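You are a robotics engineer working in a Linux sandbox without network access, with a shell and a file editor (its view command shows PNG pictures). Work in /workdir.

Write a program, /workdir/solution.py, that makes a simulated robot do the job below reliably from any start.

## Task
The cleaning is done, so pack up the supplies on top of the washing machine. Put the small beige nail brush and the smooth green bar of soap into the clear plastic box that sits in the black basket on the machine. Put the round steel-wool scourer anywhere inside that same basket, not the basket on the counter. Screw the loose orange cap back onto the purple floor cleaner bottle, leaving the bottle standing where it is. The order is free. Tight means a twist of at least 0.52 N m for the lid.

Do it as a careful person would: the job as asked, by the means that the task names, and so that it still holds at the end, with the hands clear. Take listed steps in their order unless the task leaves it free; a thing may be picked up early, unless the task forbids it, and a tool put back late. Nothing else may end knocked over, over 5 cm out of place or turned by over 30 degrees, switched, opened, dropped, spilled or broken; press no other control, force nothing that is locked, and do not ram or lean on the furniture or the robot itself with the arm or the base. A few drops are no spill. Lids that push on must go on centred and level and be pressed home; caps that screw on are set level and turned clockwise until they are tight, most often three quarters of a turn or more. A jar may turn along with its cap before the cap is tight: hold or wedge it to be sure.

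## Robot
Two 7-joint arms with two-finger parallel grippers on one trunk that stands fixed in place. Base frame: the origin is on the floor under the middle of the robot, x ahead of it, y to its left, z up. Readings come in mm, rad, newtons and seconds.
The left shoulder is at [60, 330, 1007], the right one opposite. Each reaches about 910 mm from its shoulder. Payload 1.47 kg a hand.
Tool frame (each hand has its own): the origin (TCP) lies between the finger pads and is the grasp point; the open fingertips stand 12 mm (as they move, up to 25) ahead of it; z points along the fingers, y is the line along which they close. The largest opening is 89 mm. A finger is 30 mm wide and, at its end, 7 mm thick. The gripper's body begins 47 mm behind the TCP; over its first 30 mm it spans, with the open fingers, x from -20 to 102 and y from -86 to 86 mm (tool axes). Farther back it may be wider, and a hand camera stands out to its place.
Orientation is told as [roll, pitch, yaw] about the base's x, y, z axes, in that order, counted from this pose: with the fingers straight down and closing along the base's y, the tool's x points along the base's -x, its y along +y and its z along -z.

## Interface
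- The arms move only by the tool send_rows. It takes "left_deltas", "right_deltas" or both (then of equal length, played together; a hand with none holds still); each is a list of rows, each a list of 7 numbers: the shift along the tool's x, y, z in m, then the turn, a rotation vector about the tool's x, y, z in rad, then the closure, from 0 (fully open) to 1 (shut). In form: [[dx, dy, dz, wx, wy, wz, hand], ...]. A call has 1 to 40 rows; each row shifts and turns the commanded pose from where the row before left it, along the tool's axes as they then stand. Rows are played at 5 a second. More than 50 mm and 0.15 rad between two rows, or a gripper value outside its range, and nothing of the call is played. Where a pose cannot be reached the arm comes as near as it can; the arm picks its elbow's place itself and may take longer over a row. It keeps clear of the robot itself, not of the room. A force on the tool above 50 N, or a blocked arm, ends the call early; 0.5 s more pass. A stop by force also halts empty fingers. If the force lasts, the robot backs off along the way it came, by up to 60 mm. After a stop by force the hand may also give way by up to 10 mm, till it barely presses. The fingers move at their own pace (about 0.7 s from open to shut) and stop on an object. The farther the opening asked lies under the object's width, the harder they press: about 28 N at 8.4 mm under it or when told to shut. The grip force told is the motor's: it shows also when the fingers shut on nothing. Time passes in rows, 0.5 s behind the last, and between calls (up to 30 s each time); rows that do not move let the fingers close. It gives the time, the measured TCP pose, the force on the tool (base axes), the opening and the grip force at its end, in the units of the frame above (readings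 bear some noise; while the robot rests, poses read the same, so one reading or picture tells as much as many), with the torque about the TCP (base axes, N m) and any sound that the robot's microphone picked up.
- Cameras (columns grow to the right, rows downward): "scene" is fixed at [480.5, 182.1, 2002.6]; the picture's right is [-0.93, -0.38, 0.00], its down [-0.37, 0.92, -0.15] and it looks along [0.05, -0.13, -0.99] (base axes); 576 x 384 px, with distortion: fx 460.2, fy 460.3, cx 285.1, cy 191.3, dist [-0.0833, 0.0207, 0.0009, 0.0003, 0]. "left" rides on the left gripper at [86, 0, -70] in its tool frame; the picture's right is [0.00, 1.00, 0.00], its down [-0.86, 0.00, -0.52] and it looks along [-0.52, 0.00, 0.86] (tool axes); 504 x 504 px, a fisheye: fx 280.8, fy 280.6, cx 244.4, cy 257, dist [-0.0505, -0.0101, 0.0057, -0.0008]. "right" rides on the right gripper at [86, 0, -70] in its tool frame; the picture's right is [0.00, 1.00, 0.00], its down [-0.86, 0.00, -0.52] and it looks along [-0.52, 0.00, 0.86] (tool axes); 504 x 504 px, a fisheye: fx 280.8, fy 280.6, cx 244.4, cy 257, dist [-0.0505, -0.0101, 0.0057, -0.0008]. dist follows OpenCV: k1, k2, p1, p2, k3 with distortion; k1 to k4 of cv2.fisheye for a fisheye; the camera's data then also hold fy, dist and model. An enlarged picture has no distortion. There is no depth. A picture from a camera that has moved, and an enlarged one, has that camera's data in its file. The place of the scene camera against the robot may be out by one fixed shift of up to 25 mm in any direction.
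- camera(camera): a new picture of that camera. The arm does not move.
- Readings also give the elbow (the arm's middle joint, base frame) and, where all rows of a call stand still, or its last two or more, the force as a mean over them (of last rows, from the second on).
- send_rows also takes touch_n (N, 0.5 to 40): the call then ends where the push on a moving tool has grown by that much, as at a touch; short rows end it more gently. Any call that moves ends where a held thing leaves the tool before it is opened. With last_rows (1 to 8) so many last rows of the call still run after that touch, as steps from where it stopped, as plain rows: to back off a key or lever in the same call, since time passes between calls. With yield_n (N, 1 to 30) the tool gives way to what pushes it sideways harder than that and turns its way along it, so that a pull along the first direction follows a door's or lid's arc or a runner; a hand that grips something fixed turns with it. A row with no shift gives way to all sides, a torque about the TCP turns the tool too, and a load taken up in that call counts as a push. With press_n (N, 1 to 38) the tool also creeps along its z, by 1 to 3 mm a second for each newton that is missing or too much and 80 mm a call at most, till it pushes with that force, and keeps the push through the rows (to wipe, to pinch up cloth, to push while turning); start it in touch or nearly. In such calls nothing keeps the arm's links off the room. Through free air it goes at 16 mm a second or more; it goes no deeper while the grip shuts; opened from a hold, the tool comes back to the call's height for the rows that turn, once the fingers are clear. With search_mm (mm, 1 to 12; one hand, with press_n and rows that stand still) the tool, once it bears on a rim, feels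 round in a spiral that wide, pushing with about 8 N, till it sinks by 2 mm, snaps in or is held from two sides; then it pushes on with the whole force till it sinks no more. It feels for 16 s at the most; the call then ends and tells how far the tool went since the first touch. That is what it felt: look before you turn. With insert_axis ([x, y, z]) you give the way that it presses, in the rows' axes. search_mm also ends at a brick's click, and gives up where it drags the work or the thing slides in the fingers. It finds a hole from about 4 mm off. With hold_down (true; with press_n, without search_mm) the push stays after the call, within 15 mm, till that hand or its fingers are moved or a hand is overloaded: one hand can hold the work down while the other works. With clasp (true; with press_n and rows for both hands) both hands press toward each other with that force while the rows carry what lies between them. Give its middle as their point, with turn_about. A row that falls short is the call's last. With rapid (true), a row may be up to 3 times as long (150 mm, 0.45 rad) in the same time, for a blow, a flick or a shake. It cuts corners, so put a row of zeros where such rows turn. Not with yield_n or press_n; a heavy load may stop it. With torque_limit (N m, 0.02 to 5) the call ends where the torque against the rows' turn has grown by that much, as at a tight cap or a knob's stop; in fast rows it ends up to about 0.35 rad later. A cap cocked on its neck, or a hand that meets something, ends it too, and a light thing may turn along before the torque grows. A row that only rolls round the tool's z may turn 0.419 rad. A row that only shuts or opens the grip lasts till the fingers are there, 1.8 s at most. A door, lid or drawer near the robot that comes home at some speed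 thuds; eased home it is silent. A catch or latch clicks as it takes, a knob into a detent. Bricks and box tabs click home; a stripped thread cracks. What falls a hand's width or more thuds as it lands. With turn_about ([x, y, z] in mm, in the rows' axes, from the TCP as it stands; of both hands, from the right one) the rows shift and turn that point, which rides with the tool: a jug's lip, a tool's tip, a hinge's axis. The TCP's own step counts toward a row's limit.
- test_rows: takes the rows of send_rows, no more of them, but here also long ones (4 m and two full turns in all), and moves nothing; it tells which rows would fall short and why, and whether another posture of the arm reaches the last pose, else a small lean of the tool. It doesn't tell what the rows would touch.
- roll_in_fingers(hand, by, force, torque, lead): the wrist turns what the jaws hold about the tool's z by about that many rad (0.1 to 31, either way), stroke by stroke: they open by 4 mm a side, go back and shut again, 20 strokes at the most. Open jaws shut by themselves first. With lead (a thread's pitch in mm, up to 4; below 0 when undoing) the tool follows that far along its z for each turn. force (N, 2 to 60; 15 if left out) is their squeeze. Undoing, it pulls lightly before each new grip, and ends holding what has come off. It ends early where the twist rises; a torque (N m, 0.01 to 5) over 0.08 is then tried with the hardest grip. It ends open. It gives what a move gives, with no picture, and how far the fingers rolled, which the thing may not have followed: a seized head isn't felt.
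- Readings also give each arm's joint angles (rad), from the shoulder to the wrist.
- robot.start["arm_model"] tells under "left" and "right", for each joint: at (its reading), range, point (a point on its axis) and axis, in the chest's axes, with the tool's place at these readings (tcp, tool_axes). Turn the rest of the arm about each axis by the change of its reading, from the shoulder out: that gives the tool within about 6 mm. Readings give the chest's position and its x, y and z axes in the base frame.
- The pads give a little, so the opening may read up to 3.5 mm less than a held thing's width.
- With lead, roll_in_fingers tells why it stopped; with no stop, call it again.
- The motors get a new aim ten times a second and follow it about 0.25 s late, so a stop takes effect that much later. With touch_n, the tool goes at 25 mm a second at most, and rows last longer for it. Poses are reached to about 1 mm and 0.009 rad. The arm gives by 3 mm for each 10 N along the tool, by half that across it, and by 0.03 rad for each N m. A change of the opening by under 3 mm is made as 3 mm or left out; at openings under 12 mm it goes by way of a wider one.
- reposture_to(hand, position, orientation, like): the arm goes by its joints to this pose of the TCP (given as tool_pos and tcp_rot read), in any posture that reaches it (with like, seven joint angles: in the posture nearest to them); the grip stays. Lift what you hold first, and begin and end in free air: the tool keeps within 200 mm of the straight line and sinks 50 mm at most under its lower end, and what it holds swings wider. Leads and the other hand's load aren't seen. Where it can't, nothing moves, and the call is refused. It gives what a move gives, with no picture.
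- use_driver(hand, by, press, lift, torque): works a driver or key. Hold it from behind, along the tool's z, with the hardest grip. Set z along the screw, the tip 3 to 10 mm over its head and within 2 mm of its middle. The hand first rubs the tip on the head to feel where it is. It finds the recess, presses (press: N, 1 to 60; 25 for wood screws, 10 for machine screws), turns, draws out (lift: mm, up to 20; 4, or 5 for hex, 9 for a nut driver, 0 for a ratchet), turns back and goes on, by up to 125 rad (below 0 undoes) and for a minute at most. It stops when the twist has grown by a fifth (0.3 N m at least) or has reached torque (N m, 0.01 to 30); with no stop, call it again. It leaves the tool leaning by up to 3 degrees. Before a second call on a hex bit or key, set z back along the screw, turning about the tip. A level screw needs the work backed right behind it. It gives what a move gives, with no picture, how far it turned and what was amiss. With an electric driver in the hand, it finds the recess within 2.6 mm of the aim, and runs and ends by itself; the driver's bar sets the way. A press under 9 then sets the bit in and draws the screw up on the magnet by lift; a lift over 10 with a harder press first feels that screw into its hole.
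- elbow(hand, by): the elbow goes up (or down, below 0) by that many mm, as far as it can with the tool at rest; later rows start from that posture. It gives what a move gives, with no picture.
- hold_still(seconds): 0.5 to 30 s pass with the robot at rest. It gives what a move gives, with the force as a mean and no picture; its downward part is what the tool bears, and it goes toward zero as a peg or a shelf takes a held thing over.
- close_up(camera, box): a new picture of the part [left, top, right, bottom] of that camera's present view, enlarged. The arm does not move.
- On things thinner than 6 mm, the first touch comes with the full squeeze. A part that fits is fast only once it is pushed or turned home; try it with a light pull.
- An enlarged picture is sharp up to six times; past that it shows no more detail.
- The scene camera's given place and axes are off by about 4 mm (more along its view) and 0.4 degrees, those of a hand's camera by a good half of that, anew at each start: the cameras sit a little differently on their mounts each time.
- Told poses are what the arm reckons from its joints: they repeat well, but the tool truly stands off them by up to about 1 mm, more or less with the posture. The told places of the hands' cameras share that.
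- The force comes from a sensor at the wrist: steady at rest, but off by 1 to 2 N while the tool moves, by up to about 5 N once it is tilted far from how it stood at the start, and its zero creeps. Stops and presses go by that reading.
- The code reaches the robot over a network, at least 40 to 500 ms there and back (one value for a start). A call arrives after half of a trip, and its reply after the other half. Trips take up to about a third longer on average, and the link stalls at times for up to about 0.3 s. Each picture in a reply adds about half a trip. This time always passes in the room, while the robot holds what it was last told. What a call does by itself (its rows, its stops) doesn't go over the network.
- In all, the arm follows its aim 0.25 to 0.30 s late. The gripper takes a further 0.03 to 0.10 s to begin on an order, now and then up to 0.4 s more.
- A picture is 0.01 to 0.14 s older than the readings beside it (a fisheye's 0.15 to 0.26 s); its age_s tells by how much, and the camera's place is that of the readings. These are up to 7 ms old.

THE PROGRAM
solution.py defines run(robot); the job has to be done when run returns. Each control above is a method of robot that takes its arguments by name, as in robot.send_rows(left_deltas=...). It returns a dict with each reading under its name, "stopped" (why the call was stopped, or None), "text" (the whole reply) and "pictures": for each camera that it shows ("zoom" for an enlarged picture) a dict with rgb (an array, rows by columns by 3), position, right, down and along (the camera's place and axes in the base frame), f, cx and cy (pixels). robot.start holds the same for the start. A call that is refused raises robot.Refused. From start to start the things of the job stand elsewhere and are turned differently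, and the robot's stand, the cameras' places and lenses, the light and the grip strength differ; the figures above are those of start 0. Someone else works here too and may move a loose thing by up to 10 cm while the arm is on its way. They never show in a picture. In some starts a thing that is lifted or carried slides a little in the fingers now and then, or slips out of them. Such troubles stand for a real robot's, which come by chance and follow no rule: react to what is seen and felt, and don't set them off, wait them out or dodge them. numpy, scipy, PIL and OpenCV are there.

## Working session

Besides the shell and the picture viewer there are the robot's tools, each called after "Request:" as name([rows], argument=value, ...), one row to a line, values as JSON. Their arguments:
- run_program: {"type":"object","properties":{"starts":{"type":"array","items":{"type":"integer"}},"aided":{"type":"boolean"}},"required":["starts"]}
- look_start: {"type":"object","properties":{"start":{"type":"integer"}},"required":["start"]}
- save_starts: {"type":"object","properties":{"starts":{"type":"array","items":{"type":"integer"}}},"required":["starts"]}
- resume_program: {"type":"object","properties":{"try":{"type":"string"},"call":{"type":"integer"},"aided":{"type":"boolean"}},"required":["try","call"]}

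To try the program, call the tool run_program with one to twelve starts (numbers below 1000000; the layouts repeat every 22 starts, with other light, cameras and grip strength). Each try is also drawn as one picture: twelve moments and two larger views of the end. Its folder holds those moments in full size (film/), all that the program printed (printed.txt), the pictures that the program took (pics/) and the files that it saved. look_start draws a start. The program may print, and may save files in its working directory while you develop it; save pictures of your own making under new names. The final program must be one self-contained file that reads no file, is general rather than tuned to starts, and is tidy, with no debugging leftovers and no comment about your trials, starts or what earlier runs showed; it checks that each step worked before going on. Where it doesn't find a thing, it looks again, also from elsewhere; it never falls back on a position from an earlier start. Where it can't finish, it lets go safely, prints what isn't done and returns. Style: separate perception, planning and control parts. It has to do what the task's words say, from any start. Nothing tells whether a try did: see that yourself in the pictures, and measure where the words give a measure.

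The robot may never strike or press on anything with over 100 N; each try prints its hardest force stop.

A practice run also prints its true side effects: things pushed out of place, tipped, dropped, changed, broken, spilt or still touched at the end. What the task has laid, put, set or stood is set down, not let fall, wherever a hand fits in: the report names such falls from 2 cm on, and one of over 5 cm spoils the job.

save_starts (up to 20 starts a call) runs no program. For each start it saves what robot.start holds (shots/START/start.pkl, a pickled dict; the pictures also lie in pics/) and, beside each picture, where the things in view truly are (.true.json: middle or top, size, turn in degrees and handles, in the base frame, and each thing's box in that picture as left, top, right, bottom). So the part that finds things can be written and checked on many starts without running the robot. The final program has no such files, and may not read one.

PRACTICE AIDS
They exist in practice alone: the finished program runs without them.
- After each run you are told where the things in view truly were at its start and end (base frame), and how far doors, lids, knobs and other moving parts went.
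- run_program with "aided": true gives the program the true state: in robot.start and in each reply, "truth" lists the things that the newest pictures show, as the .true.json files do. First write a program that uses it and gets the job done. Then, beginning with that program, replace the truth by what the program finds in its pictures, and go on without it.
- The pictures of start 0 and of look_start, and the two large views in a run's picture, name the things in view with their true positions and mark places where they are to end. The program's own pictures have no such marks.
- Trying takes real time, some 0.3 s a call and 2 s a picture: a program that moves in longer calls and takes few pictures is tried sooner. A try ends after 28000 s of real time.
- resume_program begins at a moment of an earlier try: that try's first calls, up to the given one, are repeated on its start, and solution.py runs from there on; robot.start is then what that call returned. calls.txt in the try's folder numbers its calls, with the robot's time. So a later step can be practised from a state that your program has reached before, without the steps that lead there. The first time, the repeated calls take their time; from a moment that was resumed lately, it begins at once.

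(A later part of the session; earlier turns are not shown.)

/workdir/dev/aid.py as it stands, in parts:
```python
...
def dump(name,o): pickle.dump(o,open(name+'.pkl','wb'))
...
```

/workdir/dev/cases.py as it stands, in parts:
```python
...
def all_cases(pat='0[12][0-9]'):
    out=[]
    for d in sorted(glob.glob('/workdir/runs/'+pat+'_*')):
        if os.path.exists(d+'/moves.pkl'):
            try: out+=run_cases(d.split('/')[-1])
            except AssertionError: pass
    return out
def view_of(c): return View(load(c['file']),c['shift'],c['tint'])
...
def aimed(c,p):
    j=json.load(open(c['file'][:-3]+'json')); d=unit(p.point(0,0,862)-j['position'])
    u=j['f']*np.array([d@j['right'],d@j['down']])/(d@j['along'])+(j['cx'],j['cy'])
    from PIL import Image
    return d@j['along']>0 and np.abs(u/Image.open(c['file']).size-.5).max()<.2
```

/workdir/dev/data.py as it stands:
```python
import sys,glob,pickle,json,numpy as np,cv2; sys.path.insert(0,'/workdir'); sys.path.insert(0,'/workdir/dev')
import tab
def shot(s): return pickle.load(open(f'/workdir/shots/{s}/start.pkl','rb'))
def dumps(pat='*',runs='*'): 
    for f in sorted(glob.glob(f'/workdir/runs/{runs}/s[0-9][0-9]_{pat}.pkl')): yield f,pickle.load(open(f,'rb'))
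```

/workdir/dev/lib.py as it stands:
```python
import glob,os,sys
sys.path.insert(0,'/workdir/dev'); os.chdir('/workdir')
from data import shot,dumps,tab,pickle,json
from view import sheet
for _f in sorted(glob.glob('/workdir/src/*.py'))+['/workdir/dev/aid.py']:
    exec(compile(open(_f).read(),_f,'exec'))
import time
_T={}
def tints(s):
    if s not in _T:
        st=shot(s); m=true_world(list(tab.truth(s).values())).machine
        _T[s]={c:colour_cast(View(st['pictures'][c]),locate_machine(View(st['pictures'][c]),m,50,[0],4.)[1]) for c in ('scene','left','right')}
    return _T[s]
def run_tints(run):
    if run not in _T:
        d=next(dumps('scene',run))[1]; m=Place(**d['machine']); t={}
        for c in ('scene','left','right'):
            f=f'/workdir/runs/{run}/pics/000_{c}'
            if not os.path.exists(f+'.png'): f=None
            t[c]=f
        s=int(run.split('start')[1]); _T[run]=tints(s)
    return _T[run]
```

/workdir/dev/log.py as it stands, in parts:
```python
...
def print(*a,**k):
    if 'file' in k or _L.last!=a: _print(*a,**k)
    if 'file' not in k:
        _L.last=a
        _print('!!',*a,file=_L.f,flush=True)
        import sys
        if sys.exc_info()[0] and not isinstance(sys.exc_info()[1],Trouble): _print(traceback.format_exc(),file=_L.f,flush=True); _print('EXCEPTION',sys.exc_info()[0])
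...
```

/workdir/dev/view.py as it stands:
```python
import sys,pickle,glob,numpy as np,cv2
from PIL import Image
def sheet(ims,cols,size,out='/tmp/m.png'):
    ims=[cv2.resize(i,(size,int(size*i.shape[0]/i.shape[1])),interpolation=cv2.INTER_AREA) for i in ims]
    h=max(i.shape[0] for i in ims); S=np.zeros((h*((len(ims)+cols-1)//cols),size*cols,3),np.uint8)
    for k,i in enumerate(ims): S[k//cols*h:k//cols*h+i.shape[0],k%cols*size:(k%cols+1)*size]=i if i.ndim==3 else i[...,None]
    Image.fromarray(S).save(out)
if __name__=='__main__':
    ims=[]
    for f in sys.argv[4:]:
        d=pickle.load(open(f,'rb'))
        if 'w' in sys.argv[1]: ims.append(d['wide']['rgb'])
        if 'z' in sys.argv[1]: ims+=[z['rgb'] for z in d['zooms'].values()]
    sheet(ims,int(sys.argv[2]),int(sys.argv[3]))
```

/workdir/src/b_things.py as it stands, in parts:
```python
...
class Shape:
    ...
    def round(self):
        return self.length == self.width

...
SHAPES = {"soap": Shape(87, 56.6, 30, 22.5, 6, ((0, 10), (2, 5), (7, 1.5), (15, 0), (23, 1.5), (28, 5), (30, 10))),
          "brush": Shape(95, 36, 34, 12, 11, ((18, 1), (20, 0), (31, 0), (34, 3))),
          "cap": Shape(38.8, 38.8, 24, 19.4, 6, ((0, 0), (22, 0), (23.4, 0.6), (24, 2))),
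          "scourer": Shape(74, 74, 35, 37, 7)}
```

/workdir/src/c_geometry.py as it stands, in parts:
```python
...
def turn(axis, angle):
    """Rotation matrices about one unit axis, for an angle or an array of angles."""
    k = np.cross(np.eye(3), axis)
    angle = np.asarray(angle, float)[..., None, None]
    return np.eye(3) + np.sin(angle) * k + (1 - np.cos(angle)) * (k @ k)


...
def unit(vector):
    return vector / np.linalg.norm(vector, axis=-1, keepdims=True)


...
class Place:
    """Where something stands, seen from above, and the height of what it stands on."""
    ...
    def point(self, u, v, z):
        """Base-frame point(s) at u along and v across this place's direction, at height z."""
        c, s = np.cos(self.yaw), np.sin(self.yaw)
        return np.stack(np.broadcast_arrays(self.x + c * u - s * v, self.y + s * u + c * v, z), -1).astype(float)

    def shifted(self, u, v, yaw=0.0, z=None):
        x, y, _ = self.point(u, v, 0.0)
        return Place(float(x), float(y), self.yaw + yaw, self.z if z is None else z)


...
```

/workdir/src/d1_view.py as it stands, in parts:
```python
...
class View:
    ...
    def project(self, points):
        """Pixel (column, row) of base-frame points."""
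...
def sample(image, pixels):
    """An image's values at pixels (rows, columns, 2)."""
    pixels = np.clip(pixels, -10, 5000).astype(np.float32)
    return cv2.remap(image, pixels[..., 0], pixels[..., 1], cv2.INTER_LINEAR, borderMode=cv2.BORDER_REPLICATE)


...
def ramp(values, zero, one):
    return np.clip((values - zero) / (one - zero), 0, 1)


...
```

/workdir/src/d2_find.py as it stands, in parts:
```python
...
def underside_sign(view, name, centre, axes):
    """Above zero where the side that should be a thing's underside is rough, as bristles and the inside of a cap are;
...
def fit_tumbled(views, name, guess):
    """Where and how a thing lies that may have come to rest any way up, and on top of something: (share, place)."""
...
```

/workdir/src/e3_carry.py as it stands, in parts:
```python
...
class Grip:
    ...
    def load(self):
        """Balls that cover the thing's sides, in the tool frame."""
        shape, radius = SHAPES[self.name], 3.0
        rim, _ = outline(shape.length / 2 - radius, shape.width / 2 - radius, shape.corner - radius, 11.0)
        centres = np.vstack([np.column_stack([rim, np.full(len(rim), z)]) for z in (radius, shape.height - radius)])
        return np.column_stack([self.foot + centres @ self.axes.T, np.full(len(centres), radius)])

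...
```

```bash
cd /workdir && sed -n 140,160p runs/027_start169/log.txt | grep -v "fit_thing\|plan_grip" | cut -c1-170; echo ...; sed -n 215,232p runs/027_start169/log.txt | grep -v "fit_thing\|plan_grip" | cut -c1-170;  echo ...; sed -n 300,400p runs/027_start169/log.txt | grep -v "fit_thing\|plan_grip\|repost" | cut -c1-190
```

```text
  #123 t195 repost r  [ 474.  -349.6 1242.9] w 83.5 0.0 F [0.1, -0.1, -0.4] 0.01 
  #124 t197 repost r  [ 194.3 -564.6 1290.1] w 83.5 0.2 F [0.2, -0.3, -0.4] 0.0 
PICK left soap -10
  #125 t200 repost l  [ 442.4 -207.5  984.7] w 58.5 0.1 F [0.1, -0.5, 0.2] 0.01 
    find soap by left #127 (442 -209 92) err (3 2 -0) tilt 5 z 868 
  #128 t204 send_r l  [ 442.  -209.   984.6] w 84.5 0.1 F [0.4, -0.4, 0.3] 0.0 
  #129 t206 send_r l  [ 441.7 -207.2  929.7] w 84.5 0.2 F [0.0, -0.4, 0.2] 0.0 
    find soap by left #131 (442 -209 91) err (3 2 -1) tilt 5 z 868 
  #132 t208 send_r l  [ 442.4 -206.5  929.5] w 84.5 0.1 F [0.0, -0.5, 0.3] 0.01 
  #133 t211 send_r l {'touch_n': 3} [ 442.2 -207.6  879.5] w 84.5 0.0 F [0.1, -0.5, 0.6] 0.01 
  #134 t212 send_r l  [ 442.1 -207.3  880. ] w 53.5 24.3 F [0.0, -0.5, 1.2] 0.0 
  #135 t215 send_r l  [ 441.9 -207.7  984.1] w 53.5 24.3 F [0.2, -0.3, -0.6] 0.0 
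  #136 t218 send_r l  [ 449.2 -110.8 1013.1] w 53.5 24.2 F [-0.1, -0.6, -0.9] -0.03 
  ** MOVED scourer [412. -87. 869.] [194. -42.  79.] 8.0 -120.0 121
  #137 t219 send_r l  [ 449.3 -111.  1014.3] w 78.0 0.1 F [-0.1, -0.6, 0.1] -0.01 
  ** MOVED scourer [194. -42.  79.] [190. -14.  63.] -120.0 -136.0 180
  #138 t222 hold_s r  [ 194.8 -564.3 1290.2] w 83.5 0.1 F [-0.1, -0.2, -0.6] 0.0 
  #139 t224 send_r l  [ 442.8 -207.9  984.6] w 78.0 0.0 F [0.3, -0.4, 0.1] 0.0 
DROP soap [([487.0, -121.0, 871.0], 180)]
...
PICK left brush -20
  #184 t299 repost l  [ 646.5 -139.4 1350.1] w 62.8 0.1 F [1.0, -0.7, 1.7] -0.03 
  #185 t300 repost l  [ 658.9 -186.6  994.4] w 62.8 0.0 F [0.6, -0.5, 0.5] 0.01 
    find brush by left #187 (690 -211 90) err (-0 -1 -0) tilt 0 z 867 
  #188 t303 send_r l  [ 674.8 -206.5  941.8] w 62.8 0.0 F [0.6, -0.3, 0.4] 0.0 
    find brush by left #190 (690 -210 90) err (-0 -0 0) tilt 0 z 867 
  #191 t306 send_r l  [ 676.3 -204.5  941.5] w 62.8 0.0 F [0.3, -0.1, 0.8] 0.01 
  #192 t309 send_r l {'touch_n': 3} [ 674.7 -205.5  891.9] w 62.8 0.0 F [0.3, -0.3, 0.4] 0.01 
  ** MOVED brush [ 690. -210.  867.] [ 682. -210.  867.] 90.0 90.0 0
  #193 t311 send_r l  [ 675.  -205.2  892.6] w 38.5 28.1 F [1.3, -0.3, 2.5] 0.02 
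  #194 t314 send_r l  [ 658.7 -186.7  992.9] w 38.5 28.0 F [0.6, -0.6, 0.3] 0.0 
  #195 t318 send_r l  [ 395.7  -79.2 1012.7] w 38.5 28.0 F [0.9, -0.4, 0.3] 0.04 
  #196 t320 send_r l  [ 395.7  -79.5 1012.7] w 63.2 0.0 F [0.7, -0.3, 1.1] 0.05 
  #197 t323 hold_s r  [ 195.1 -563.9 1290. ] w 83.5 0.1 F [-0.3, -0.2, -0.8] 0.0 
  #198 t326 send_r l  [ 659.  -187.5  992.9] w 63.2 0.1 F [0.5, -0.5, 0.7] 0.01 
DROP brush [([373.0, -14.0, 867.0], 180)]
...
    fit_tumbled brush 3 views #263 share 0.86 pitch 0 roll -180 yaw 177 z 862 err [-0.  0.  6.] tilt 180 true 180 
    inspect done 
REST right
PICK left brush 0
    find brush by left #268 (482 -77 177) err (1 0 0) tilt 180 z 873 
  #269 t429 send_r l  [ 480.6  -76.2 1002.6] w 64.0 0.0 F [-0.1, -0.4, -0.3] 0.02 
  #270 t430 send_r l  [481.6 -77.5 946.4] w 64.0 0.0 F [0.3, -0.5, 0.0] 0.01 
    find brush by left #272 (482 -77 177) err (1 -0 0) tilt 180 z 873 
  #273 t433 send_r l  [481.2 -76.9 947.6] w 64.0 0.1 F [0.3, -0.6, -0.1] 0.01 
  #274 t436 send_r l {'touch_n': 3} [481.3 -77.4 896.8] w 64.0 0.1 F [0.3, -0.6, -0.3] 0.01 
  #275 t438 send_r l  [481.3 -77.4 897.2] w 34.5 26.8 F [0.1, -0.5, 0.7] 0.0 
  #276 t439 send_r l  [482.3 -77.2 940.9] w 24.0 0.1 F [-0.1, -0.8, 0.2] 0.01 stopped in row 5 (left hand): the held thing left the tool
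!! Trouble: stopped in row 5 (left hand): the held thing left the tool; the commanded pose is now the measured one
RECOVER
  #277 t441 hold_s r  [ 195.8 -563.5 1289.7] w 83.5 0.2 F [-0.1, -0.1, -0.4] -0.01 
  #278 t443 send_r l  [482.1 -77.1 941. ] w 64.0 0.0 F [0.2, -0.7, -0.3] 0.02 
  #279 t445 send_r l  [ 480.3  -76.2 1002.1] w 63.5 0.1 F [0.2, -0.8, -0.4] 0.01 
    find box by scene #280 (695 133 63) err (-0 0 0) tilt None z 858 
    find bottle by scene #281 (409 196 99) err (-1 0 -2) tilt 0 z 974 
SEEK ['brush']
    fit_tumbled brush 1 views #283 share 0.89 pitch 0 roll -180 yaw 175 z 859 err [ 1. -0.  3.] tilt 180 true 180 
    find brush by left #283 (480 -79 175) err (1 -0 0) tilt 180 z 873 
REST left
  #287 t456 send_r r  [ 377.9  -86.5 1038.7] w 84.0 0.0 F [-0.3, -0.3, -0.2] -0.01 
  #290 t459 send_r r  [ 396.1 -223.6 1039.6] w 83.5 0.0 F [-0.4, -0.2, -0.6] -0.01 
  #293 t462 send_r r  [ 525.9 -170.4 1039.1] w 83.5 0.1 F [-0.3, -0.3, -0.4] -0.01 
    fit_tumbled brush 3 views #295 share 0.85 pitch 0 roll -180 yaw 175 z 861 err [-1.  0.  5.] tilt 180 true 180 
    inspect done 
REST right
PICK left brush -10
    find brush by left #300 (479 -80 175) err (-0 -1 0) tilt 180 z 873 
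  #301 t477 send_r l  [476.  -78.9 949.2] w 64.0 0.1 F [0.1, -0.5, 0.1] 0.02 
    find brush by left #303 (479 -80 175) err (0 -1 0) tilt 180 z 873 
  #304 t479 send_r l  [476.4 -79.9 948.8] w 64.0 0.0 F [0.3, -0.5, -0.6] 0.02 
  #305 t482 send_r l {'touch_n': 3} [476.5 -78.7 897.9] w 64.0 0.1 F [0.1, -0.3, -0.5] 0.03 
  #306 t484 send_r l  [476.5 -78.7 898. ] w 35.2 28.2 F [-0.1, -0.5, 0.0] 0.03 
  #307 t487 send_r l  [ 475.3  -78.7 1003.8] w 35.2 27.5 F [0.1, -0.5, -1.0] 0.03 
PLACE left 
!! Trouble: stopped (left hand): the held thing left the tool; the commanded pose is now the measured one
    find box by scene #310 (695 133 63) err (-0 0 0) tilt None z 858 
    find bottle by scene #311 (409 196 99) err (-1 0 -2) tilt 0 z 974 
REST right
PLACE left 
!! Trouble: the brush has slipped out of the fingers
RECOVER
  #313 t494 hold_s r  [ 196.1 -563.5 1289.9] w 83.5 0.0 F [-0.1, -0.4, -0.3] 0.0 
  #314 t496 send_r l  [ 537.8 -145.9  992.3] w 41.5 0.0 F [0.1, -0.5, -0.2] 0.03 
  #315 t497 send_r l  [ 536.9 -146.6  992.2] w 42.0 0.1 F [0.3, -0.4, -0.2] 0.03 
    find box by scene #316 (695 133 63) err (-0 0 0) tilt None z 858 
    find bottle by scene #317 (409 196 99) err (-1 0 -2) tilt 0 z 974 
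REST right
PICK left scourer 0
    fit_scourer 0.00 (411 -86) 
    fit_scourer 0.00 (425 -47) 
    fit_scourer 0.04 (518 -15) 
    fit_scourer 0.00 (429 -155) 
    fit_scourer 0.00 (411 8) 
    fit_scourer 0.00 (486 -166) 
    fit_scourer 0.00 (501 -52) 
    fit_scourer 0.00 (424 -48) 
    fit_scourer 0.00 (534 87) 
    fit_scourer 0.01 (521 5) 
    fit_scourer 0.00 (470 183) 
    fit_scourer 0.00 (428 -156) 
    fit_scourer 0.00 (411 6) 
    find scourer by left #332 NOT FOUND 1.5s
!! Trouble: the scourer is no longer there
RECOVER
  #333 t513 hold_s r  [ 196.  -563.5 1289.9] w 83.5 0.0 F [-0.3, -0.3, -0.4] 0.0 
  #334 t515 send_r l  [410.7 -86.1 979.8] w 88.8 0.0 F [0.1, -0.6, -0.4] 0.02 
  #335 t516 send_r l  [410.7 -86.1 979.8] w 88.8 0.1 F [0.1, -0.7, -0.3] 0.02 
    find box by scene #336 (695 133 63) err (-0 0 0) tilt None z 858 
    find bottle by scene #337 (409 196 99) err (-1 0 -2) tilt 0 z 974 
SEEK ['scourer']
    fit_scourer 0.00 (425 -49) 
    fit_scourer 0.00 (532 92) 
    fit_scourer 0.01 (521 5) 
    fit_scourer 0.00 (470 182) 
    fit_scourer 0.00 (428 -156) 
    fit_scourer 0.00 (416 9) 
    find scourer by left #344 NOT FOUND 
```

```bash
cd /workdir && sed -n 255,385p runs/027_start167/log.txt | grep -v "plan_grip\|repost" | cut -c1-170
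```

```text
REST right
PICK left brush -20
    fit_thing 0.89 (690 -212) 
    find brush by left #224 (690 -212 90) err (-0 -2 0) tilt 0 z 867 
  #225 t309 send_r l  [ 654.3 -188.6  995.7] w 62.4 0.0 F [-0.2, 0.1, 0.4] 0.0 
  #226 t310 send_r l  [ 654.3 -186.9  995.9] w 62.4 0.1 F [-0.4, 0.0, 0.6] 0.02 
  NOWAY left 0
!! Trouble: the left arm finds no way
RECOVER
  #227 t312 hold_s r  [ 196.  -564.3 1290.3] w 84.4 0.1 F [0.1, 0.2, 0.0] 0.01 
    find box by scene #228 (741 242 108) err (3 -0 0) tilt None z 858 
    find bottle by scene #229 (395 191 7) err (-0 2 -3) tilt 0 z 974 
SEEK ['brush']
    fit_tumbled brush 1 views #231 share 0.96 pitch 0 roll 0 yaw 91 z 850 err [-1. -2.  0.] tilt 0 true 0 
    find brush by left #231 (689 -212 91) err (-1 -2 1) tilt 0 z 867 
REST left
  #235 t322 send_r r  [ 681.7 -109.6 1030.9] w 84.4 0.1 F [-0.1, 0.0, -0.2] 0.0 
  #238 t324 send_r r  [ 544.6 -128.9 1029.2] w 84.4 0.1 F [-0.1, 0.1, 0.5] 0.0 
  #241 t327 send_r r  [ 597.5 -257.2 1029. ] w 84.4 0.1 F [0.2, 0.3, 0.2] -0.02 
    fit_tumbled brush 3 views #243 share 0.80 pitch 0 roll -0 yaw 90 z 850 err [ 1. -1.  0.] tilt 0 true 0 
    inspect done 
REST right
PICK left brush -30
    fit_thing 0.92 (690 -211) 
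    find brush by left #248 (690 -211 90) err (-0 -1 0) tilt 0 z 867 
  #249 t338 send_r l  [ 675.8 -202.5  941. ] w 62.4 0.0 F [-0.5, -0.1, 0.3] 0.04 
    fit_thing 0.94 (689 -211) 
    find brush by left #251 (689 -211 90) err (-1 -1 0) tilt 0 z 867 
  #252 t339 send_r l  [ 675.7 -202.5  941.1] w 62.4 0.0 F [0.0, -0.6, 0.2] 0.02 
  #253 t342 send_r l {'touch_n': 3} [ 675.7 -203.2  890.7] w 62.4 0.0 F [-0.3, -0.3, 0.4] 0.03 
  ** MOVED brush [ 690. -210.  867.] [ 682. -211.  867.] 90.0 90.0 0
  #254 t343 send_r l  [ 675.7 -203.4  891.4] w 38.4 27.7 F [0.3, -0.2, 1.6] 0.03 
  #255 t346 send_r l  [ 676.8 -202.5  995.2] w 38.4 27.4 F [-0.5, -0.2, -0.7] 0.05 
  #256 t351 send_r l  [566.1 181.7 971.8] w 38.4 27.5 F [-0.4, -0.5, -0.4] 0.02 
  #257 t352 send_r l  [566.3 181.9 972. ] w 63.2 0.0 F [-0.2, -0.4, 0.1] 0.01 
  #258 t354 hold_s r  [ 196.5 -562.9 1287.5] w 84.4 0.0 F [-0.3, 0.4, 0.5] 0.01 
  #259 t359 send_r l  [ 678.1 -202.2  996.7] w 63.2 0.1 F [0.0, -0.3, 0.2] 0.01 
DROP brush [([564.0, 180.0, 868.0], 90)]
!! Trouble: dropped
RECOVER
  #261 t361 hold_s r  [ 196.4 -563.  1287.5] w 84.4 0.0 F [-0.5, 0.3, 0.3] 0.01 
    find box by scene #262 (741 242 108) err (3 -0 0) tilt None z 858 
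    find bottle by scene #263 (395 191 7) err (-0 2 -3) tilt 0 z 974 
SEEK ['brush']
    find brush by left #264 NOT FOUND 
    fit_tumbled brush 1 views #266 share 0.76 pitch 0 roll 90 yaw 91 z 863 err [-24. -13.  12.] tilt 90 true 90 
    find brush by right #266 (540 167 91) err (-24 -13 1) tilt 90 z 868 
REST right
  #268 t366 send_r l  [ 533.   269.5 1202.8] w 63.2 0.0 F [-0.1, 0.0, 0.2] -0.01 
  #271 t368 send_r l  [ 394.8  249.8 1202.6] w 63.2 0.0 F [-0.4, -0.1, 0.6] 0.01 
  #274 t372 send_r l  [ 448.2  124.1 1203.9] w 63.2 0.0 F [-0.4, 0.0, 0.3] 0.01 
    fit_tumbled brush 3 views #276 share 0.72 pitch 0 roll -90 yaw 90 z 850 err [ 4.  1. -1.] tilt 90 true 90 
    inspect done 
REST right
PICK left brush -10
    fit_thing 0.49 (567 183) 
    fit_thing 0.39 (549 183) 
    fit_thing 0.40 (549 183) 
    fit_thing 0.55 (567 183) 
    find brush by left #282 NOT FOUND 
    find bottle by left #282 NOT FOUND 
!! Trouble: the brush is no longer there
RECOVER
  #283 t380 hold_s r  [ 196.5 -562.9 1287.5] w 84.4 0.2 F [-0.3, 0.0, 0.2] 0.01 
  #284 t382 send_r l  [568.5 178.9 992.5] w 63.2 0.1 F [0.1, -0.1, 0.2] 0.0 
  #285 t383 send_r l  [568.5 178.8 992.5] w 63.2 0.1 F [0.0, -0.2, 0.3] 0.0 
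    find box by scene #286 (741 242 108) err (3 -0 0) tilt None z 858 
    find bottle by scene #287 (395 191 7) err (-0 2 -3) tilt 0 z 974 
SEEK ['brush']
    fit_tumbled brush 1 views #289 share 0.92 pitch 6 roll -76 yaw 91 z 850 err [-0.  3. -1.] tilt 76 true 90 
    find brush by left #289 (564 183 91) err (-0 3 1) tilt 90 z 868 
REST right
  #291 t388 send_r l  [ 471.8  228.2 1190.5] w 63.2 0.1 F [-0.2, 0.1, 0.2] -0.01 
  #294 t390 send_r l  [ 419.4  100.3 1190.4] w 63.2 0.1 F [0.2, 0.5, 0.3] -0.03 
  #297 t392 send_r l  [ 556.9   81.4 1191. ] w 63.2 0.1 F [-0.5, 0.1, 0.4] -0.02 
    fit_tumbled brush 3 views #299 share 0.76 pitch 0 roll -90 yaw 90 z 850 err [ 4.  2. -1.] tilt 90 true 90 
    inspect done 
REST right
PICK left brush -10
    fit_thing 0.50 (567 183) 
    find brush by left #302 (567 183 91) err (3 3 1) tilt 90 z 868 
    find bottle by left #302 NOT FOUND 
  #303 t399 send_r l  [566.9 179.7 937. ] w 63.2 0.0 F [0.1, -0.4, 0.3] -0.02 
    fit_thing 0.33 (567 183) 
    fit_thing 0.39 (550 183) 
    fit_thing 0.40 (551 184) 
    fit_thing 0.11 (436 289) 
    fit_thing 0.49 (566 183) 
    find brush by left #309 NOT FOUND 
    find bottle by left #309 NOT FOUND 
!! Trouble: the brush is no longer there
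RECOVER
  #310 t402 hold_s r  [ 196.5 -562.9 1287.5] w 84.4 0.0 F [-0.1, 0.0, 0.3] 0.01 
  #311 t403 send_r l  [566.9 179.7 937. ] w 63.2 0.0 F [0.2, -0.2, 0.0] -0.01 
  #312 t405 send_r l  [568.1 179.  993. ] w 63.2 0.1 F [0.2, -0.4, 0.1] 0.0 
    find box by scene #313 (741 242 108) err (3 -0 0) tilt None z 858 
    find bottle by scene #314 (395 191 7) err (-0 2 -3) tilt 0 z 974 
REST right
PICK left scourer -10
    fit_scourer 0.00 (410 -32) 
    fit_scourer 0.28 (396 22) 
    find scourer by left #318 (396 22 0) err (2 2 0) tilt 0 z 868 
    find bottle by left #318 NOT FOUND 
  #319 t413 send_r l  [409.6 -33.8 981.2] w 88.8 0.2 F [0.3, -0.3, 0.2] 0.0 
  #320 t414 send_r l  [411.9 -31.9 981.3] w 88.8 0.1 F [0.2, -0.4, 0.4] 0.01 
    fit_scourer 0.25 (396 25) 
    find scourer by left #323 (396 25 0) err (2 5 0) tilt 0 z 868 
    find bottle by left #323 NOT FOUND 
  #324 t418 send_r l  [396.   23.2 926.1] w 88.8 0.1 F [0.0, -0.3, 0.6] 0.0 
    fit_scourer 0.25 (396 23) 
    find scourer by left #326 (396 23 0) err (2 3 0) tilt 0 z 868 
    find bottle by left #326 NOT FOUND 
  #327 t419 send_r l  [396.3  21.3 926.4] w 88.8 0.1 F [0.0, -0.2, 0.3] 0.01 
```

```bash
cd /workdir && cat dev/pics.py dev/cases.py && cd dev && python3 pics.py 027_start167 4 320 272 276 279 302 305 436 439 442
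```

```text
"""pics.py run cols size n1 n2 ... : sheet of the pictures taken at these calls"""
import sys,glob,json,pickle,numpy as np,cv2; sys.path.insert(0,'/workdir/dev')
from PIL import Image
from view import sheet
def pictures(run):
    """call number -> meta with a loader"""
    run=sorted(glob.glob('/workdir/runs/*'+run))[-1]; M=pickle.load(open(run+'/meta.pkl','rb'))
    fs=sorted((f for f in glob.glob(run+'/pics/*.png') if '/000_' not in f),key=lambda f:int(f.split('/')[-1].split('_')[0]))
    assert len(fs)==len(M),(len(fs),len(M))
    for m,f in zip(M,fs): m['file']=f
    return {m['n']:m for m in M}
def load(f):
    f=f['file'] if isinstance(f,dict) else f
    return dict(json.load(open(f[:-3]+'json')),rgb=np.array(Image.open(f).convert('RGB')))
if __name__=='__main__':
    P=pictures(sys.argv[1]); ims=[]
    for n in sys.argv[4:]:
        I=np.uint8(255*(load(P[int(n)])['rgb']/255.)**.7); cv2.putText(I,n,(5,25),0,.8,(0,255,255),2); ims.append(I)
    sheet(ims,int(sys.argv[2]),int(sys.argv[3]))
"""cases(name): pictures of runs that show a thing lying on the machine, with truth -> list of dicts (cached)"""
from d16 import *
TN={'soap':'bar of soap','brush':'nail brush','scourer':'steel scourer','cap':'lid'}
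def run_cases(run):
    f='/tmp/rc_%s.pkl'%run
    if not os.path.exists(f):
        e=run_eyes(run); P=pictures(run); out=[]
        for n,m in P.items():
            c=e.cameras[m['k']['camera']]
            out.append(dict(run=run,n=n,c=m['c'],cam=c.name,file=m['file'],tint=c.tint,shift=c.shift,truth={t['name']:t for t in m['truth'] or []},machine=vars(e.world.machine)))
        pickle.dump(out,open(f,'wb'))
    return pickle.load(open(f,'rb'))
def all_cases(pat='0[12][0-9]'):
    out=[]
    for d in sorted(glob.glob('/workdir/runs/'+pat+'_*')):
        if os.path.exists(d+'/moves.pkl'):
            try: out+=run_cases(d.split('/')[-1])
            except AssertionError: pass
    return out
def view_of(c): return View(load(c['file']),c['shift'],c['tint'])
def lying(c,name):
    t=c['truth'].get(TN[name])
    if t and t['centre'][2]<871: return Place(t['centre'][0],t['centre'][1],np.radians(t['yaw']))
def aimed(c,p):
    j=json.load(open(c['file'][:-3]+'json')); d=unit(p.point(0,0,862)-j['position'])
    u=j['f']*np.array([d@j['right'],d@j['down']])/(d@j['along'])+(j['cx'],j['cy'])
    from PIL import Image
    return d@j['along']>0 and np.abs(u/Image.open(c['file']).size-.5).max()<.2
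```

View /tmp/m.png

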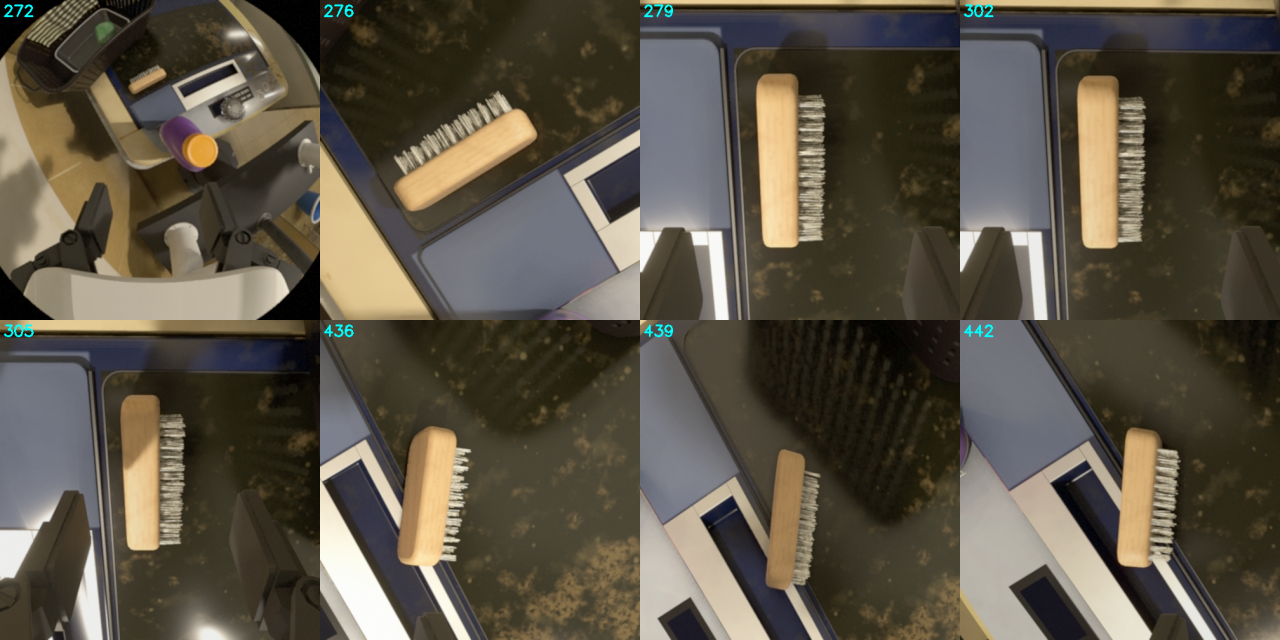

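```bash
cd /workdir && sed -n 520,575p runs/027_start167/log.txt | grep  "PICK\|send_r l\|MOVED\|3 views" | cut -c1-170; echo; sed -n 470,560p runs/027_start165/log.txt | grep  "PICK\|send_r l\|MOVED\|3 views" | cut -c1-170; cat dev/d16.py; sed -n 1,148p src/e1_kinematics.py | grep -n "def \|^[A-Z_]* *[=,]"
```

```text
PICK left brush 0
  #446 t539 send_r l  [ 527.4   82.9 1001.1] w 64.4 0.1 F [0.0, -0.2, 0.3] 0.01 
  #447 t540 send_r l  [530.   82.9 945.3] w 64.4 0.0 F [0.1, -0.1, 0.1] 0.01 
  #450 t542 send_r l  [528.9  81.9 945.4] w 64.4 0.1 F [0.1, -0.3, 0.2] 0.01 
  #451 t545 send_r l {'touch_n': 3} [530.   83.  899.5] w 64.4 0.1 F [-0.4, -0.7, 2.0] 0.0 stopped in row 11 (left hand): TOUCH
  #452 t546 send_r l  [529.6  83.4 901.3] w 64.4 0.1 F [-0.1, -0.4, 0.4] 0.01 
  ** MOVED brush [538.  71. 872.] [531.  77. 873.] 55.0 55.0 70
  #453 t548 send_r l  [532.1  82.2 908. ] w 24.1 0.0 F [-0.3, 0.0, 1.0] 0.01 stopped in row 2 (left hand): the held thing left the tool
  #455 t552 send_r l  [532.   82.2 907.7] w 64.0 0.0 F [-0.5, -0.2, 0.4] 0.02 
  #456 t554 send_r l  [ 528.5   82.8 1001. ] w 64.0 0.0 F [0.0, -0.5, -0.1] 0.0 
  #462 t557 send_r l  [ 418.9   82.6 1043.6] w 64.0 0.1 F [-0.5, 0.1, 0.2] -0.01 
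  #465 t560 send_r l  [ 437.4  -53.9 1044.6] w 64.0 0.1 F [-0.1, -0.4, -0.1] 0.01 
  #468 t562 send_r l  [ 567.3   -1.8 1044.7] w 64.0 0.1 F [-0.4, -0.2, 0.2] -0.01 
    fit_tumbled brush 3 views #470 share 0.89 pitch 4 roll 119 yaw 55 z 865 err [-10.  11.   9.] tilt 119 true 70 
PICK left brush 0
  #474 t572 send_r l  [522.7  88.6 950.3] w 64.0 0.1 F [-0.1, -0.3, 0.6] 0.01 
  #477 t573 send_r l  [523.1  90.5 951.6] w 64.0 0.0 F [-0.1, -0.4, 0.5] 0.0 
  #478 t576 send_r l {'touch_n': 3} [523.1  90.1 901. ] w 64.0 0.0 F [-0.2, -0.3, 0.2] 0.01 
  ** MOVED brush [531.  77. 873.] [524.  82. 873.] 55.0 55.0 74
  #479 t578 send_r l  [526.   89.2 908.5] w 33.1 0.1 F [0.1, -0.3, 0.4] 0.0 stopped in row 2 (left hand): the held thing left the tool
  #481 t582 send_r l  [526.3  89.6 908.9] w 64.0 0.0 F [-0.3, -0.4, 0.4] -0.01 
  #482 t585 send_r l  [ 521.1   89.8 1006.8] w 64.0 0.1 F [0.0, -0.4, -0.1] 0.01 

PICK left brush -20
  #415 t616 send_r l  [487.9 -62.4 951.8] w 62.8 0.1 F [-0.6, 0.1, -0.4] 0.04 
  #418 t618 send_r l  [488.6 -64.1 951.3] w 62.8 0.1 F [-0.7, -0.5, -0.4] 0.02 
  #419 t621 send_r l {'touch_n': 3} [488.8 -64.  903.8] w 62.8 0.4 F [-0.9, -0.5, 0.2] 0.03 stopped in row 10 (left hand): TOUCH
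  #420 t622 send_r l  [487.7 -63.7 906. ] w 62.8 0.0 F [-1.1, 0.0, -0.8] 0.05 
  ** MOVED brush [470. -62. 873.] [482. -67. 873.] 65.0 72.0 77
  #421 t624 send_r l  [489.4 -64.7 912.4] w 24.5 0.0 F [-1.1, 0.3, 0.4] 0.05 stopped in row 2 (left hand): the held thing left the tool
  #423 t628 send_r l  [489.  -64.3 912.4] w 64.4 0.1 F [-0.7, 0.1, -0.6] 0.04 
  #424 t631 send_r l  [ 491.4  -63.4 1005.6] w 64.4 0.1 F [-0.8, -0.3, -0.8] 0.01 
    fit_tumbled brush 3 views #440 share 0.77 pitch -1 roll -112 yaw 73 z 861 err [16. -3.  5.] tilt 112 true 77 
PICK left brush -20
  #446 t663 send_r l  [496.6 -65.6 948.9] w 64.4 0.1 F [-0.7, 0.3, -0.4] 0.04 
  #449 t665 send_r l  [495.5 -65.  949. ] w 64.4 0.0 F [-1.1, 0.5, -0.6] 0.05 
  #450 t668 send_r l {'touch_n': 3} [496.7 -65.1 905.1] w 64.4 0.1 F [-0.7, -0.3, -0.8] 0.03 stopped in row 11 (left hand): TOUCH
  #451 t669 send_r l  [495.2 -65.9 907.2] w 64.4 0.1 F [-0.4, 0.0, -0.7] 0.03 
  ** MOVED brush [483. -67. 873.] [494. -73. 874.] 71.0 73.0 88
  #452 t671 send_r l  [495.5 -65.9 907.2] w 34.0 24.6 F [-0.3, 0.0, -0.5] 0.03 
  #453 t673 send_r l  [ 499.1  -62.2 1004.6] w 34.0 24.5 F [-0.7, 0.1, -1.1] 0.02 
  #454 t675 send_r l  [ 404.6  -26.1 1020.8] w 34.0 24.0 F [-0.4, -0.1, -1.0] -0.02 
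  #455 t677 send_r l  [ 405.   -26.5 1021. ] w 59.2 0.0 F [-0.7, 0.0, -0.3] -0.02 
  #457 t682 send_r l  [ 499.2  -62.6 1004.3] w 59.2 0.0 F [-0.8, 0.8, -0.2] 0.05 
    fit_tumbled brush 3 views #475 share 0.81 pitch 0 roll 180 yaw 62 z 860 err [0. 2. 4.] tilt 180 true 180 
PICK left brush -30
  #481 t714 send_r l  [ 506.1  -15.8 1003.2] w 64.1 0.0 F [-0.8, -0.3, -0.6] 0.04 
  #482 t716 send_r l  [504.7 -16.4 947.8] w 64.1 0.0 F [-1.2, -0.1, -0.4] 0.08 
  #485 t718 send_r l  [504.2 -17.5 949.3] w 64.1 0.1 F [-0.6, -0.1, -0.9] 0.04 
  #486 t720 send_r l {'touch_n': 3} [504.5 -17.2 898.2] w 64.1 0.2 F [-0.9, -0.2, -0.6] 0.05 
  #487 t722 send_r l  [504.6 -17.1 898.6] w 36.0 27.8 F [-1.0, -0.1, -0.2] 0.05 
  #488 t725 send_r l  [ 505.8  -16.3 1003.5] w 36.0 27.8 F [-1.1, -0.4, -1.4] 0.05 
from lib import *
from pics import pictures,load
def run_eyes(run):
    d=sorted(glob.glob('/workdir/runs/*'+run))[-1]
    class B: readings={'pictures':{c:load(f'{d}/pics/000_{c}.png') for c in CAMERAS}}
    return Eyes(B)
if __name__=='__main__':
  out=[]
  for run in sys.argv[1:]:
    e=run_eyes(run); P=pictures(run); last=None; T={}
    for n,m in P.items():
        for t in m['truth'] or []: T[t['name']]=t
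        if m['c']!='camera' or 'clear box' not in T: continue
        c=e.cameras[m['k']['camera']]; v=View(load(m),c.shift,c.tint); tb=true_of(T.values(),'box')
        if c.name!='scene' and n%2 and np.hypot(*(v.eye[:2]-tb.xy))>200: continue
        s0,b0=fit_box(v,tb.shifted(3,-3,.02))
        row=[run,n,c.name,s0,apart(b0,tb),np.hypot(*(v.eye[:2]-tb.xy)),v.eye[2]]
        F=[fit_box(v,g) for g in spot_box(v,e.world.machine,330,np.radians(np.arange(0,180,4)),4)]
        ok=lambda b:apart(b,tb)<20 and abs(twist(b,tb))<.12
        row+=[max([s for s,b in F if ok(b)],default=-1),max([s for s,b in F if not ok(b)],default=0),max([(s,apart(b,tb)) for s,b in F if not ok(b)],default=(0,0))[1],[ok(b) for s,b in F+[(0,tb)]].index(True)]
        out.append(row)
  pickle.dump(out,open('/tmp/box_%s.pkl'%sys.argv[1],'wb'))
7:OPEN_WIDTH = 88.8
8:RELEASE_PLAY = 6.0      # how much wider than a thing the fingers open to let it go
9:JOINT_MARGIN = 0.12     # the arm swings its elbow about once a joint nears its stop
10:LEAST_ELBOW_BEND = 0.68
14:ARM_BALLS = np.array([
23:HAND_BALLS = np.array(
28:CAMERA_IN_TOOL, CAMERA_SIGHT = np.array([86.0, 0.0, -70.0]), np.array([-0.52, 0.0, 0.86])
31:def tip_reach(width):
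36:def hand_balls(width):
48:    def __init__(self, start, hand):
63:    def links(self, q):
72:    def chain(self, q):
79:    def tool(self, q):
82:    def balls(self, q):
87:    def cover(self, q, gripper):
93:    def follow(self, q, position, axes, steps=4, hold_swivel=False):
109:    def allowed(self, q):
112:    def postures(self, position, axes, swivels=(0.0, -0.4, 0.4), wrists=((0.0, 1.4),)):
134:    def trace(self, q, stops, step=22.0):
```

```bash
cd /workdir/dev && cat lib.py && cat > d35.py <<'EOF'
from cases import *
import lib, dataclasses
C=[c for c in all_cases('02[2-7]') if c['c']=='close_up' and c['cam']!='scene']
S=[]; seen={}
for c in C:
    t=c['truth'].get('nail brush')
    if not t or not 860<t['centre'][2]<880: continue
    p=Place(*t['centre'][:2],np.radians(t['yaw'])); key=(c['run'],t.get('tilt'),tuple(t['centre']))
    if aimed(c,p) and (t.get('tilt',0)>20 or c['run'][-1] in '2') and seen.get(key,0)<3:
        seen[key]=seen.get(key,0)+1; S.append((c,t,p))
pickle.dump([(c,t,vars(p)) for c,t,p in S],open('/tmp/brush_cases.pkl','wb'))
print(len(S),[t.get('tilt') for _,t,_ in S])
EOF
OMP_NUM_THREADS=1 python3 d35.py
```

```text
import glob,os,sys
sys.path.insert(0,'/workdir/dev'); os.chdir('/workdir')
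from data import shot,dumps,tab,pickle,json
from view import sheet
for _f in sorted(glob.glob('/workdir/src/*.py'))+['/workdir/dev/aid.py']:
    exec(compile(open(_f).read(),_f,'exec'))
import time
_T={}
def tints(s):
    if s not in _T:
        st=shot(s); m=true_world(list(tab.truth(s).values())).machine
        _T[s]={c:colour_cast(View(st['pictures'][c]),locate_machine(View(st['pictures'][c]),m,50,[0],4.)[1]) for c in ('scene','left','right')}
    return _T[s]
def run_tints(run):
    if run not in _T:
        d=next(dumps('scene',run))[1]; m=Place(**d['machine']); t={}
        for c in ('scene','left','right'):
            f=f'/workdir/runs/{run}/pics/000_{c}'
            if not os.path.exists(f+'.png'): f=None
            t[c]=f
        s=int(run.split('start')[1]); _T[run]=tints(s)
    return _T[run]
69 [180, 180, 180, 180, 180, 180, 180, 0, 0, 0, 0, 180, 180, 180, 180, 180, 180, 180, 0, 0, 0, 0, 0, 0, 0, 180, 180, 180, 180, 90, 90, 90, 90, 90, 90, 0, 0, 0, 77, 77, 77, 77, 77, 77, 180, 180, 180, 180, 90, 90, 90, 80, 80, 80, 70, 70, 70, 180, 180, 180, 180, 180, 180, 180, 180, 180, 83, 83, 83]
```

```bash
cd /workdir/dev && cat > d36.py <<'EOF'
from cases import *
import lib, dataclasses
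S=pickle.load(open('/tmp/brush_cases.pkl','rb'))
V=[(view_of(c),t,Place(**p),c) for c,t,p in S]
def under(view,name,centre,axes):
    u,v=(a.ravel() for a in np.meshgrid(np.linspace(-1,1,61),np.linspace(-1,1,9)))
    facing=unit(centre-view.eye)@axes[:,2]
    scale=view.scale(centre); tone=cv2.GaussianBlur(view.tone,(0,0),max(.4*scale,.8))
    patch=np.column_stack([35*u,9*v,np.full(len(u),-19)])
    a,b=(sample(tone,view.project(centre+(patch+(d,0,0))@axes.T)[None]) for d in(-.5,.5))
    return ramp(facing,-.5,-.2)*np.log(np.median(np.abs(a-b))/float(sys.argv[2]))
lo=float(sys.argv[1])
SHAPES['brush']=dataclasses.replace(SHAPES['brush'],profile=((lo,2.5),(lo+2.5,0),(31,0),(34,3)))
if float(sys.argv[2]): lib.underside_sign=under
R={}
for v,t,p,c in V:
    s,q=fit_tumbled([v],'brush',p.shifted(4,-4,.1))
    ax=turn(Z,q.yaw)@turn(Y,q.pitch)@turn(X,q.roll); cen=q.point(0,0,q.z+17); e=cen-t['centre']; tilt=np.degrees(np.arccos(ax[2,2]))
    w=cen+ax[:,2]*lo/2
    R.setdefault(round(t.get('tilt',0)/90),[]).append((s,np.hypot(*e[:2]),e[2],abs(tilt-t.get('tilt',0)),lib.underside_sign(v,'brush',w,ax),lib.underside_sign(v,'brush',w,ax@turn(X,np.pi))))
    if len(sys.argv)>3: print(c['run'][-3:],c['n'],t.get('tilt'),np.round(R[round(t.get('tilt',0)/90)][-1],2))
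for k,r in sorted(R.items()):
    r=np.array(r); print(lo,k*90,len(r),'share %.2f xy %.1f z %.1f tilt %.0f'%tuple(np.median(r[:,:4],0)),'bad',((r[:,1]>9)|(r[:,3]>40)).sum(),'min margin %.2f'%np.min(r[:,4]-r[:,5]))
EOF
export OMP_NUM_THREADS=1; (python3 d36.py 18 0; python3 d36.py 14 0.02 ) & (python3 d36.py 15.5 0.02;  python3 d36.py 12.5 0.02) ; wait
```

```text
15.5 0 14 share 0.94 xy 2.1 z 0.0 tilt 0 bad 0 min margin -0.16
15.5 90 24 share 0.88 xy 3.3 z 2.2 tilt 7 bad 5 min margin -0.13
15.5 180 31 share 0.89 xy 2.3 z 0.0 tilt 0 bad 6 min margin 0.19
18.0 0 14 share 0.92 xy 2.8 z 0.0 tilt 7 bad 6 min margin 0.03
18.0 90 24 share 0.82 xy 12.7 z 1.6 tilt 14 bad 14 min margin -1.58
18.0 180 31 share 0.90 xy 2.5 z 0.0 tilt 0 bad 6 min margin -0.06
12.5 0 14 share 0.93 xy 2.3 z 0.0 tilt 0 bad 0 min margin -0.25
12.5 90 24 share 0.85 xy 4.3 z -1.0 tilt 11 bad 8 min margin -0.61
12.5 180 31 share 0.88 xy 1.9 z 0.0 tilt 0 bad 6 min margin 0.22
14.0 0 14 share 0.94 xy 2.2 z 0.0 tilt 0 bad 0 min margin -0.08
14.0 90 24 share 0.89 xy 3.9 z -1.0 tilt 10 bad 6 min margin -0.72
14.0 180 31 share 0.89 xy 1.9 z 0.0 tilt 0 bad 6 min margin 0.07
```

```bash
cd /workdir/dev && OMP_NUM_THREADS=1 python3 d36.py 15 0.02 v | cut -c1-80
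```

```text
131 139 180 [ 0.82  3.67  0.    0.    1.94 -0.  ]
131 143 180 [0.92 2.22 0.   0.   1.16 0.  ]
131 147 180 [0.88 2.24 0.   0.   0.95 0.  ]
131 158 180 [0.93 1.74 0.   0.   1.27 0.  ]
131 167 180 [0.9  1.67 0.   0.   1.08 0.  ]
131 170 180 [0.88 2.11 0.   0.   1.   0.  ]
131 185 180 [0.89 1.18 3.4  0.   1.43 0.  ]
132 5 0 [ 0.94  3.67  0.    0.   -0.   -0.69]
132 110 0 [ 0.98  0.93  0.    0.   -0.   -1.42]
132 113 0 [ 0.97  0.37  0.    0.   -0.   -1.11]
132 128 0 [ 0.96  1.12 -0.63  0.   -0.   -1.04]
139 146 180 [0.96 3.09 0.   0.   1.39 0.  ]
139 152 180 [0.9  2.72 0.   0.   1.11 0.  ]
139 155 180 [0.97 2.82 0.   0.   0.91 0.  ]
139 170 180 [ 0.84  7.94  0.   36.73  0.36  0.  ]
139 178 180 [ 0.6  12.32  0.   89.68  0.69 -0.1 ]
139 182 180 [ 0.6  16.54 -9.48 77.36  0.79  0.25]
139 200 180 [ 0.96  4.77 -8.    0.    1.49  0.  ]
142 5 0 [ 0.79  5.58  0.    0.   -0.   -1.68]
142 10 0 [ 0.94  2.29  0.    0.   -0.   -1.17]
142 110 0 [ 0.97  1.15  0.    0.   -0.   -1.65]
142 128 0 [ 0.96  1.74  2.94  0.   -0.   -1.9 ]
152 5 0 [ 0.9   6.35  0.   90.   -0.   -0.14]
152 125 0 [ 0.86  1.96  0.    0.   -0.   -0.86]
152 128 0 [ 0.79  2.04  0.    0.   -0.   -0.64]
156 143 180 [  0.63   1.49 -10.78  31.74   1.34   0.  ]
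156 151 180 [ 0.58  4.74  0.   47.79  1.86  0.04]
156 157 180 [ 0.94  6.68  0.   41.94  0.47  0.  ]
156 175 180 [ 0.89  2.12 -8.    0.    1.38  0.  ]
158 261 90 [ 0.66  8.2   9.9  14.02  0.93 -0.86]
158 277 90 [ 0.58  4.25 -1.   22.61  2.02 -0.6 ]
158 282 90 [ 0.78  3.44 -1.    0.   -0.   -0.52]
160 149 90 [  0.79   6.84 -29.69  14.    -0.    -0.01]
160 162 90 [ 0.98  4.89 -1.    0.   -0.01 -0.23]
160 168 90 [ 0.93  1.52 -1.   43.94 -0.   -1.15]
162 5 0 [ 0.44  4.98  0.    0.   -0.    0.15]
162 71 0 [ 0.81  6.66  0.    0.   -0.34 -0.94]
162 258 0 [ 0.96  6.94  0.    0.   -0.   -1.27]
165 395 77 [ 0.58  1.64  4.99  1.27 -0.   -1.16]
165 397 77 [ 0.9   5.46 -6.    2.33  1.69  0.91]
165 403 77 [0.91 1.61 1.52 2.42 2.12 0.59]
165 428 77 [ 0.96  2.03  3.1   0.68  1.55 -0.57]
165 434 77 [0.92 1.44 3.67 1.93 2.24 0.57]
165 437 77 [ 0.94 15.03  7.   29.35  0.64  0.  ]
165 463 180 [0.96 1.03 4.88 0.   1.32 0.  ]
165 469 180 [ 0.94  1.6  -6.    0.    1.49  0.  ]
165 472 180 [0.84 1.08 2.74 0.   2.11 0.  ]
165 499 180 [  0.8    4.9   12.7  130.29   0.    -0.39]
167 266 90 [ 0.86  2.06 -1.    0.   -0.34 -0.25]
167 270 90 [ 0.96  2.43 -1.    0.    2.73 -0.19]
167 273 90 [ 0.98  2.3  -1.    0.    2.19  0.07]
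167 436 80 [ 0.94 15.56  6.89 23.03  0.51  0.01]
167 439 80 [ 0.84  4.38 -5.   12.46  1.57  0.39]
167 442 80 [ 0.81  3.5   2.42 16.05  2.61  0.66]
167 460 70 [ 0.88 13.96  7.12 40.74  1.2   0.9 ]
167 464 70 [ 0.95  2.41  2.76  5.36 -0.   -0.87]
167 473 70 [ 0.85 14.01  7.36 40.64  1.13  0.53]
169 205 180 [ 0.54  5.14  0.   51.06  1.69 -1.13]
169 221 180 [0.9  0.91 0.   0.   1.53 0.  ]
169 224 180 [0.86 0.33 0.   0.   1.9  0.  ]
169 250 180 [ 0.77  2.72 -6.    0.    1.93  0.  ]
169 257 180 [0.97 0.76 4.11 0.   1.22 0.  ]
169 263 180 [0.95 0.27 4.25 0.   1.27 0.  ]
169 283 180 [ 0.96  2.03 -6.    0.    1.24  0.  ]
169 289 180 [0.91 0.27 1.47 0.   1.37 0.  ]
169 292 180 [0.95 1.09 2.31 0.   1.99 0.  ]
169 324 83 [ 0.64  3.07 -4.    7.    1.74 -0.25]
169 332 83 [ 0.65  3.41 -4.    4.76  1.74 -0.59]
169 344 83 [ 0.62  5.51 -4.    5.1   1.55 -0.59]
15.0 0 14 share 0.94 xy 2.2 z 0.0 tilt 0 bad 1 min margin -0.15
15.0 90 24 share 0.87 xy 3.5 z -1.0 tilt 5 bad 5 min margin -0.09
15.0 180 31 share 0.90 xy 2.1 z 0.0 tilt 0 bad 6 min margin 0.36
```

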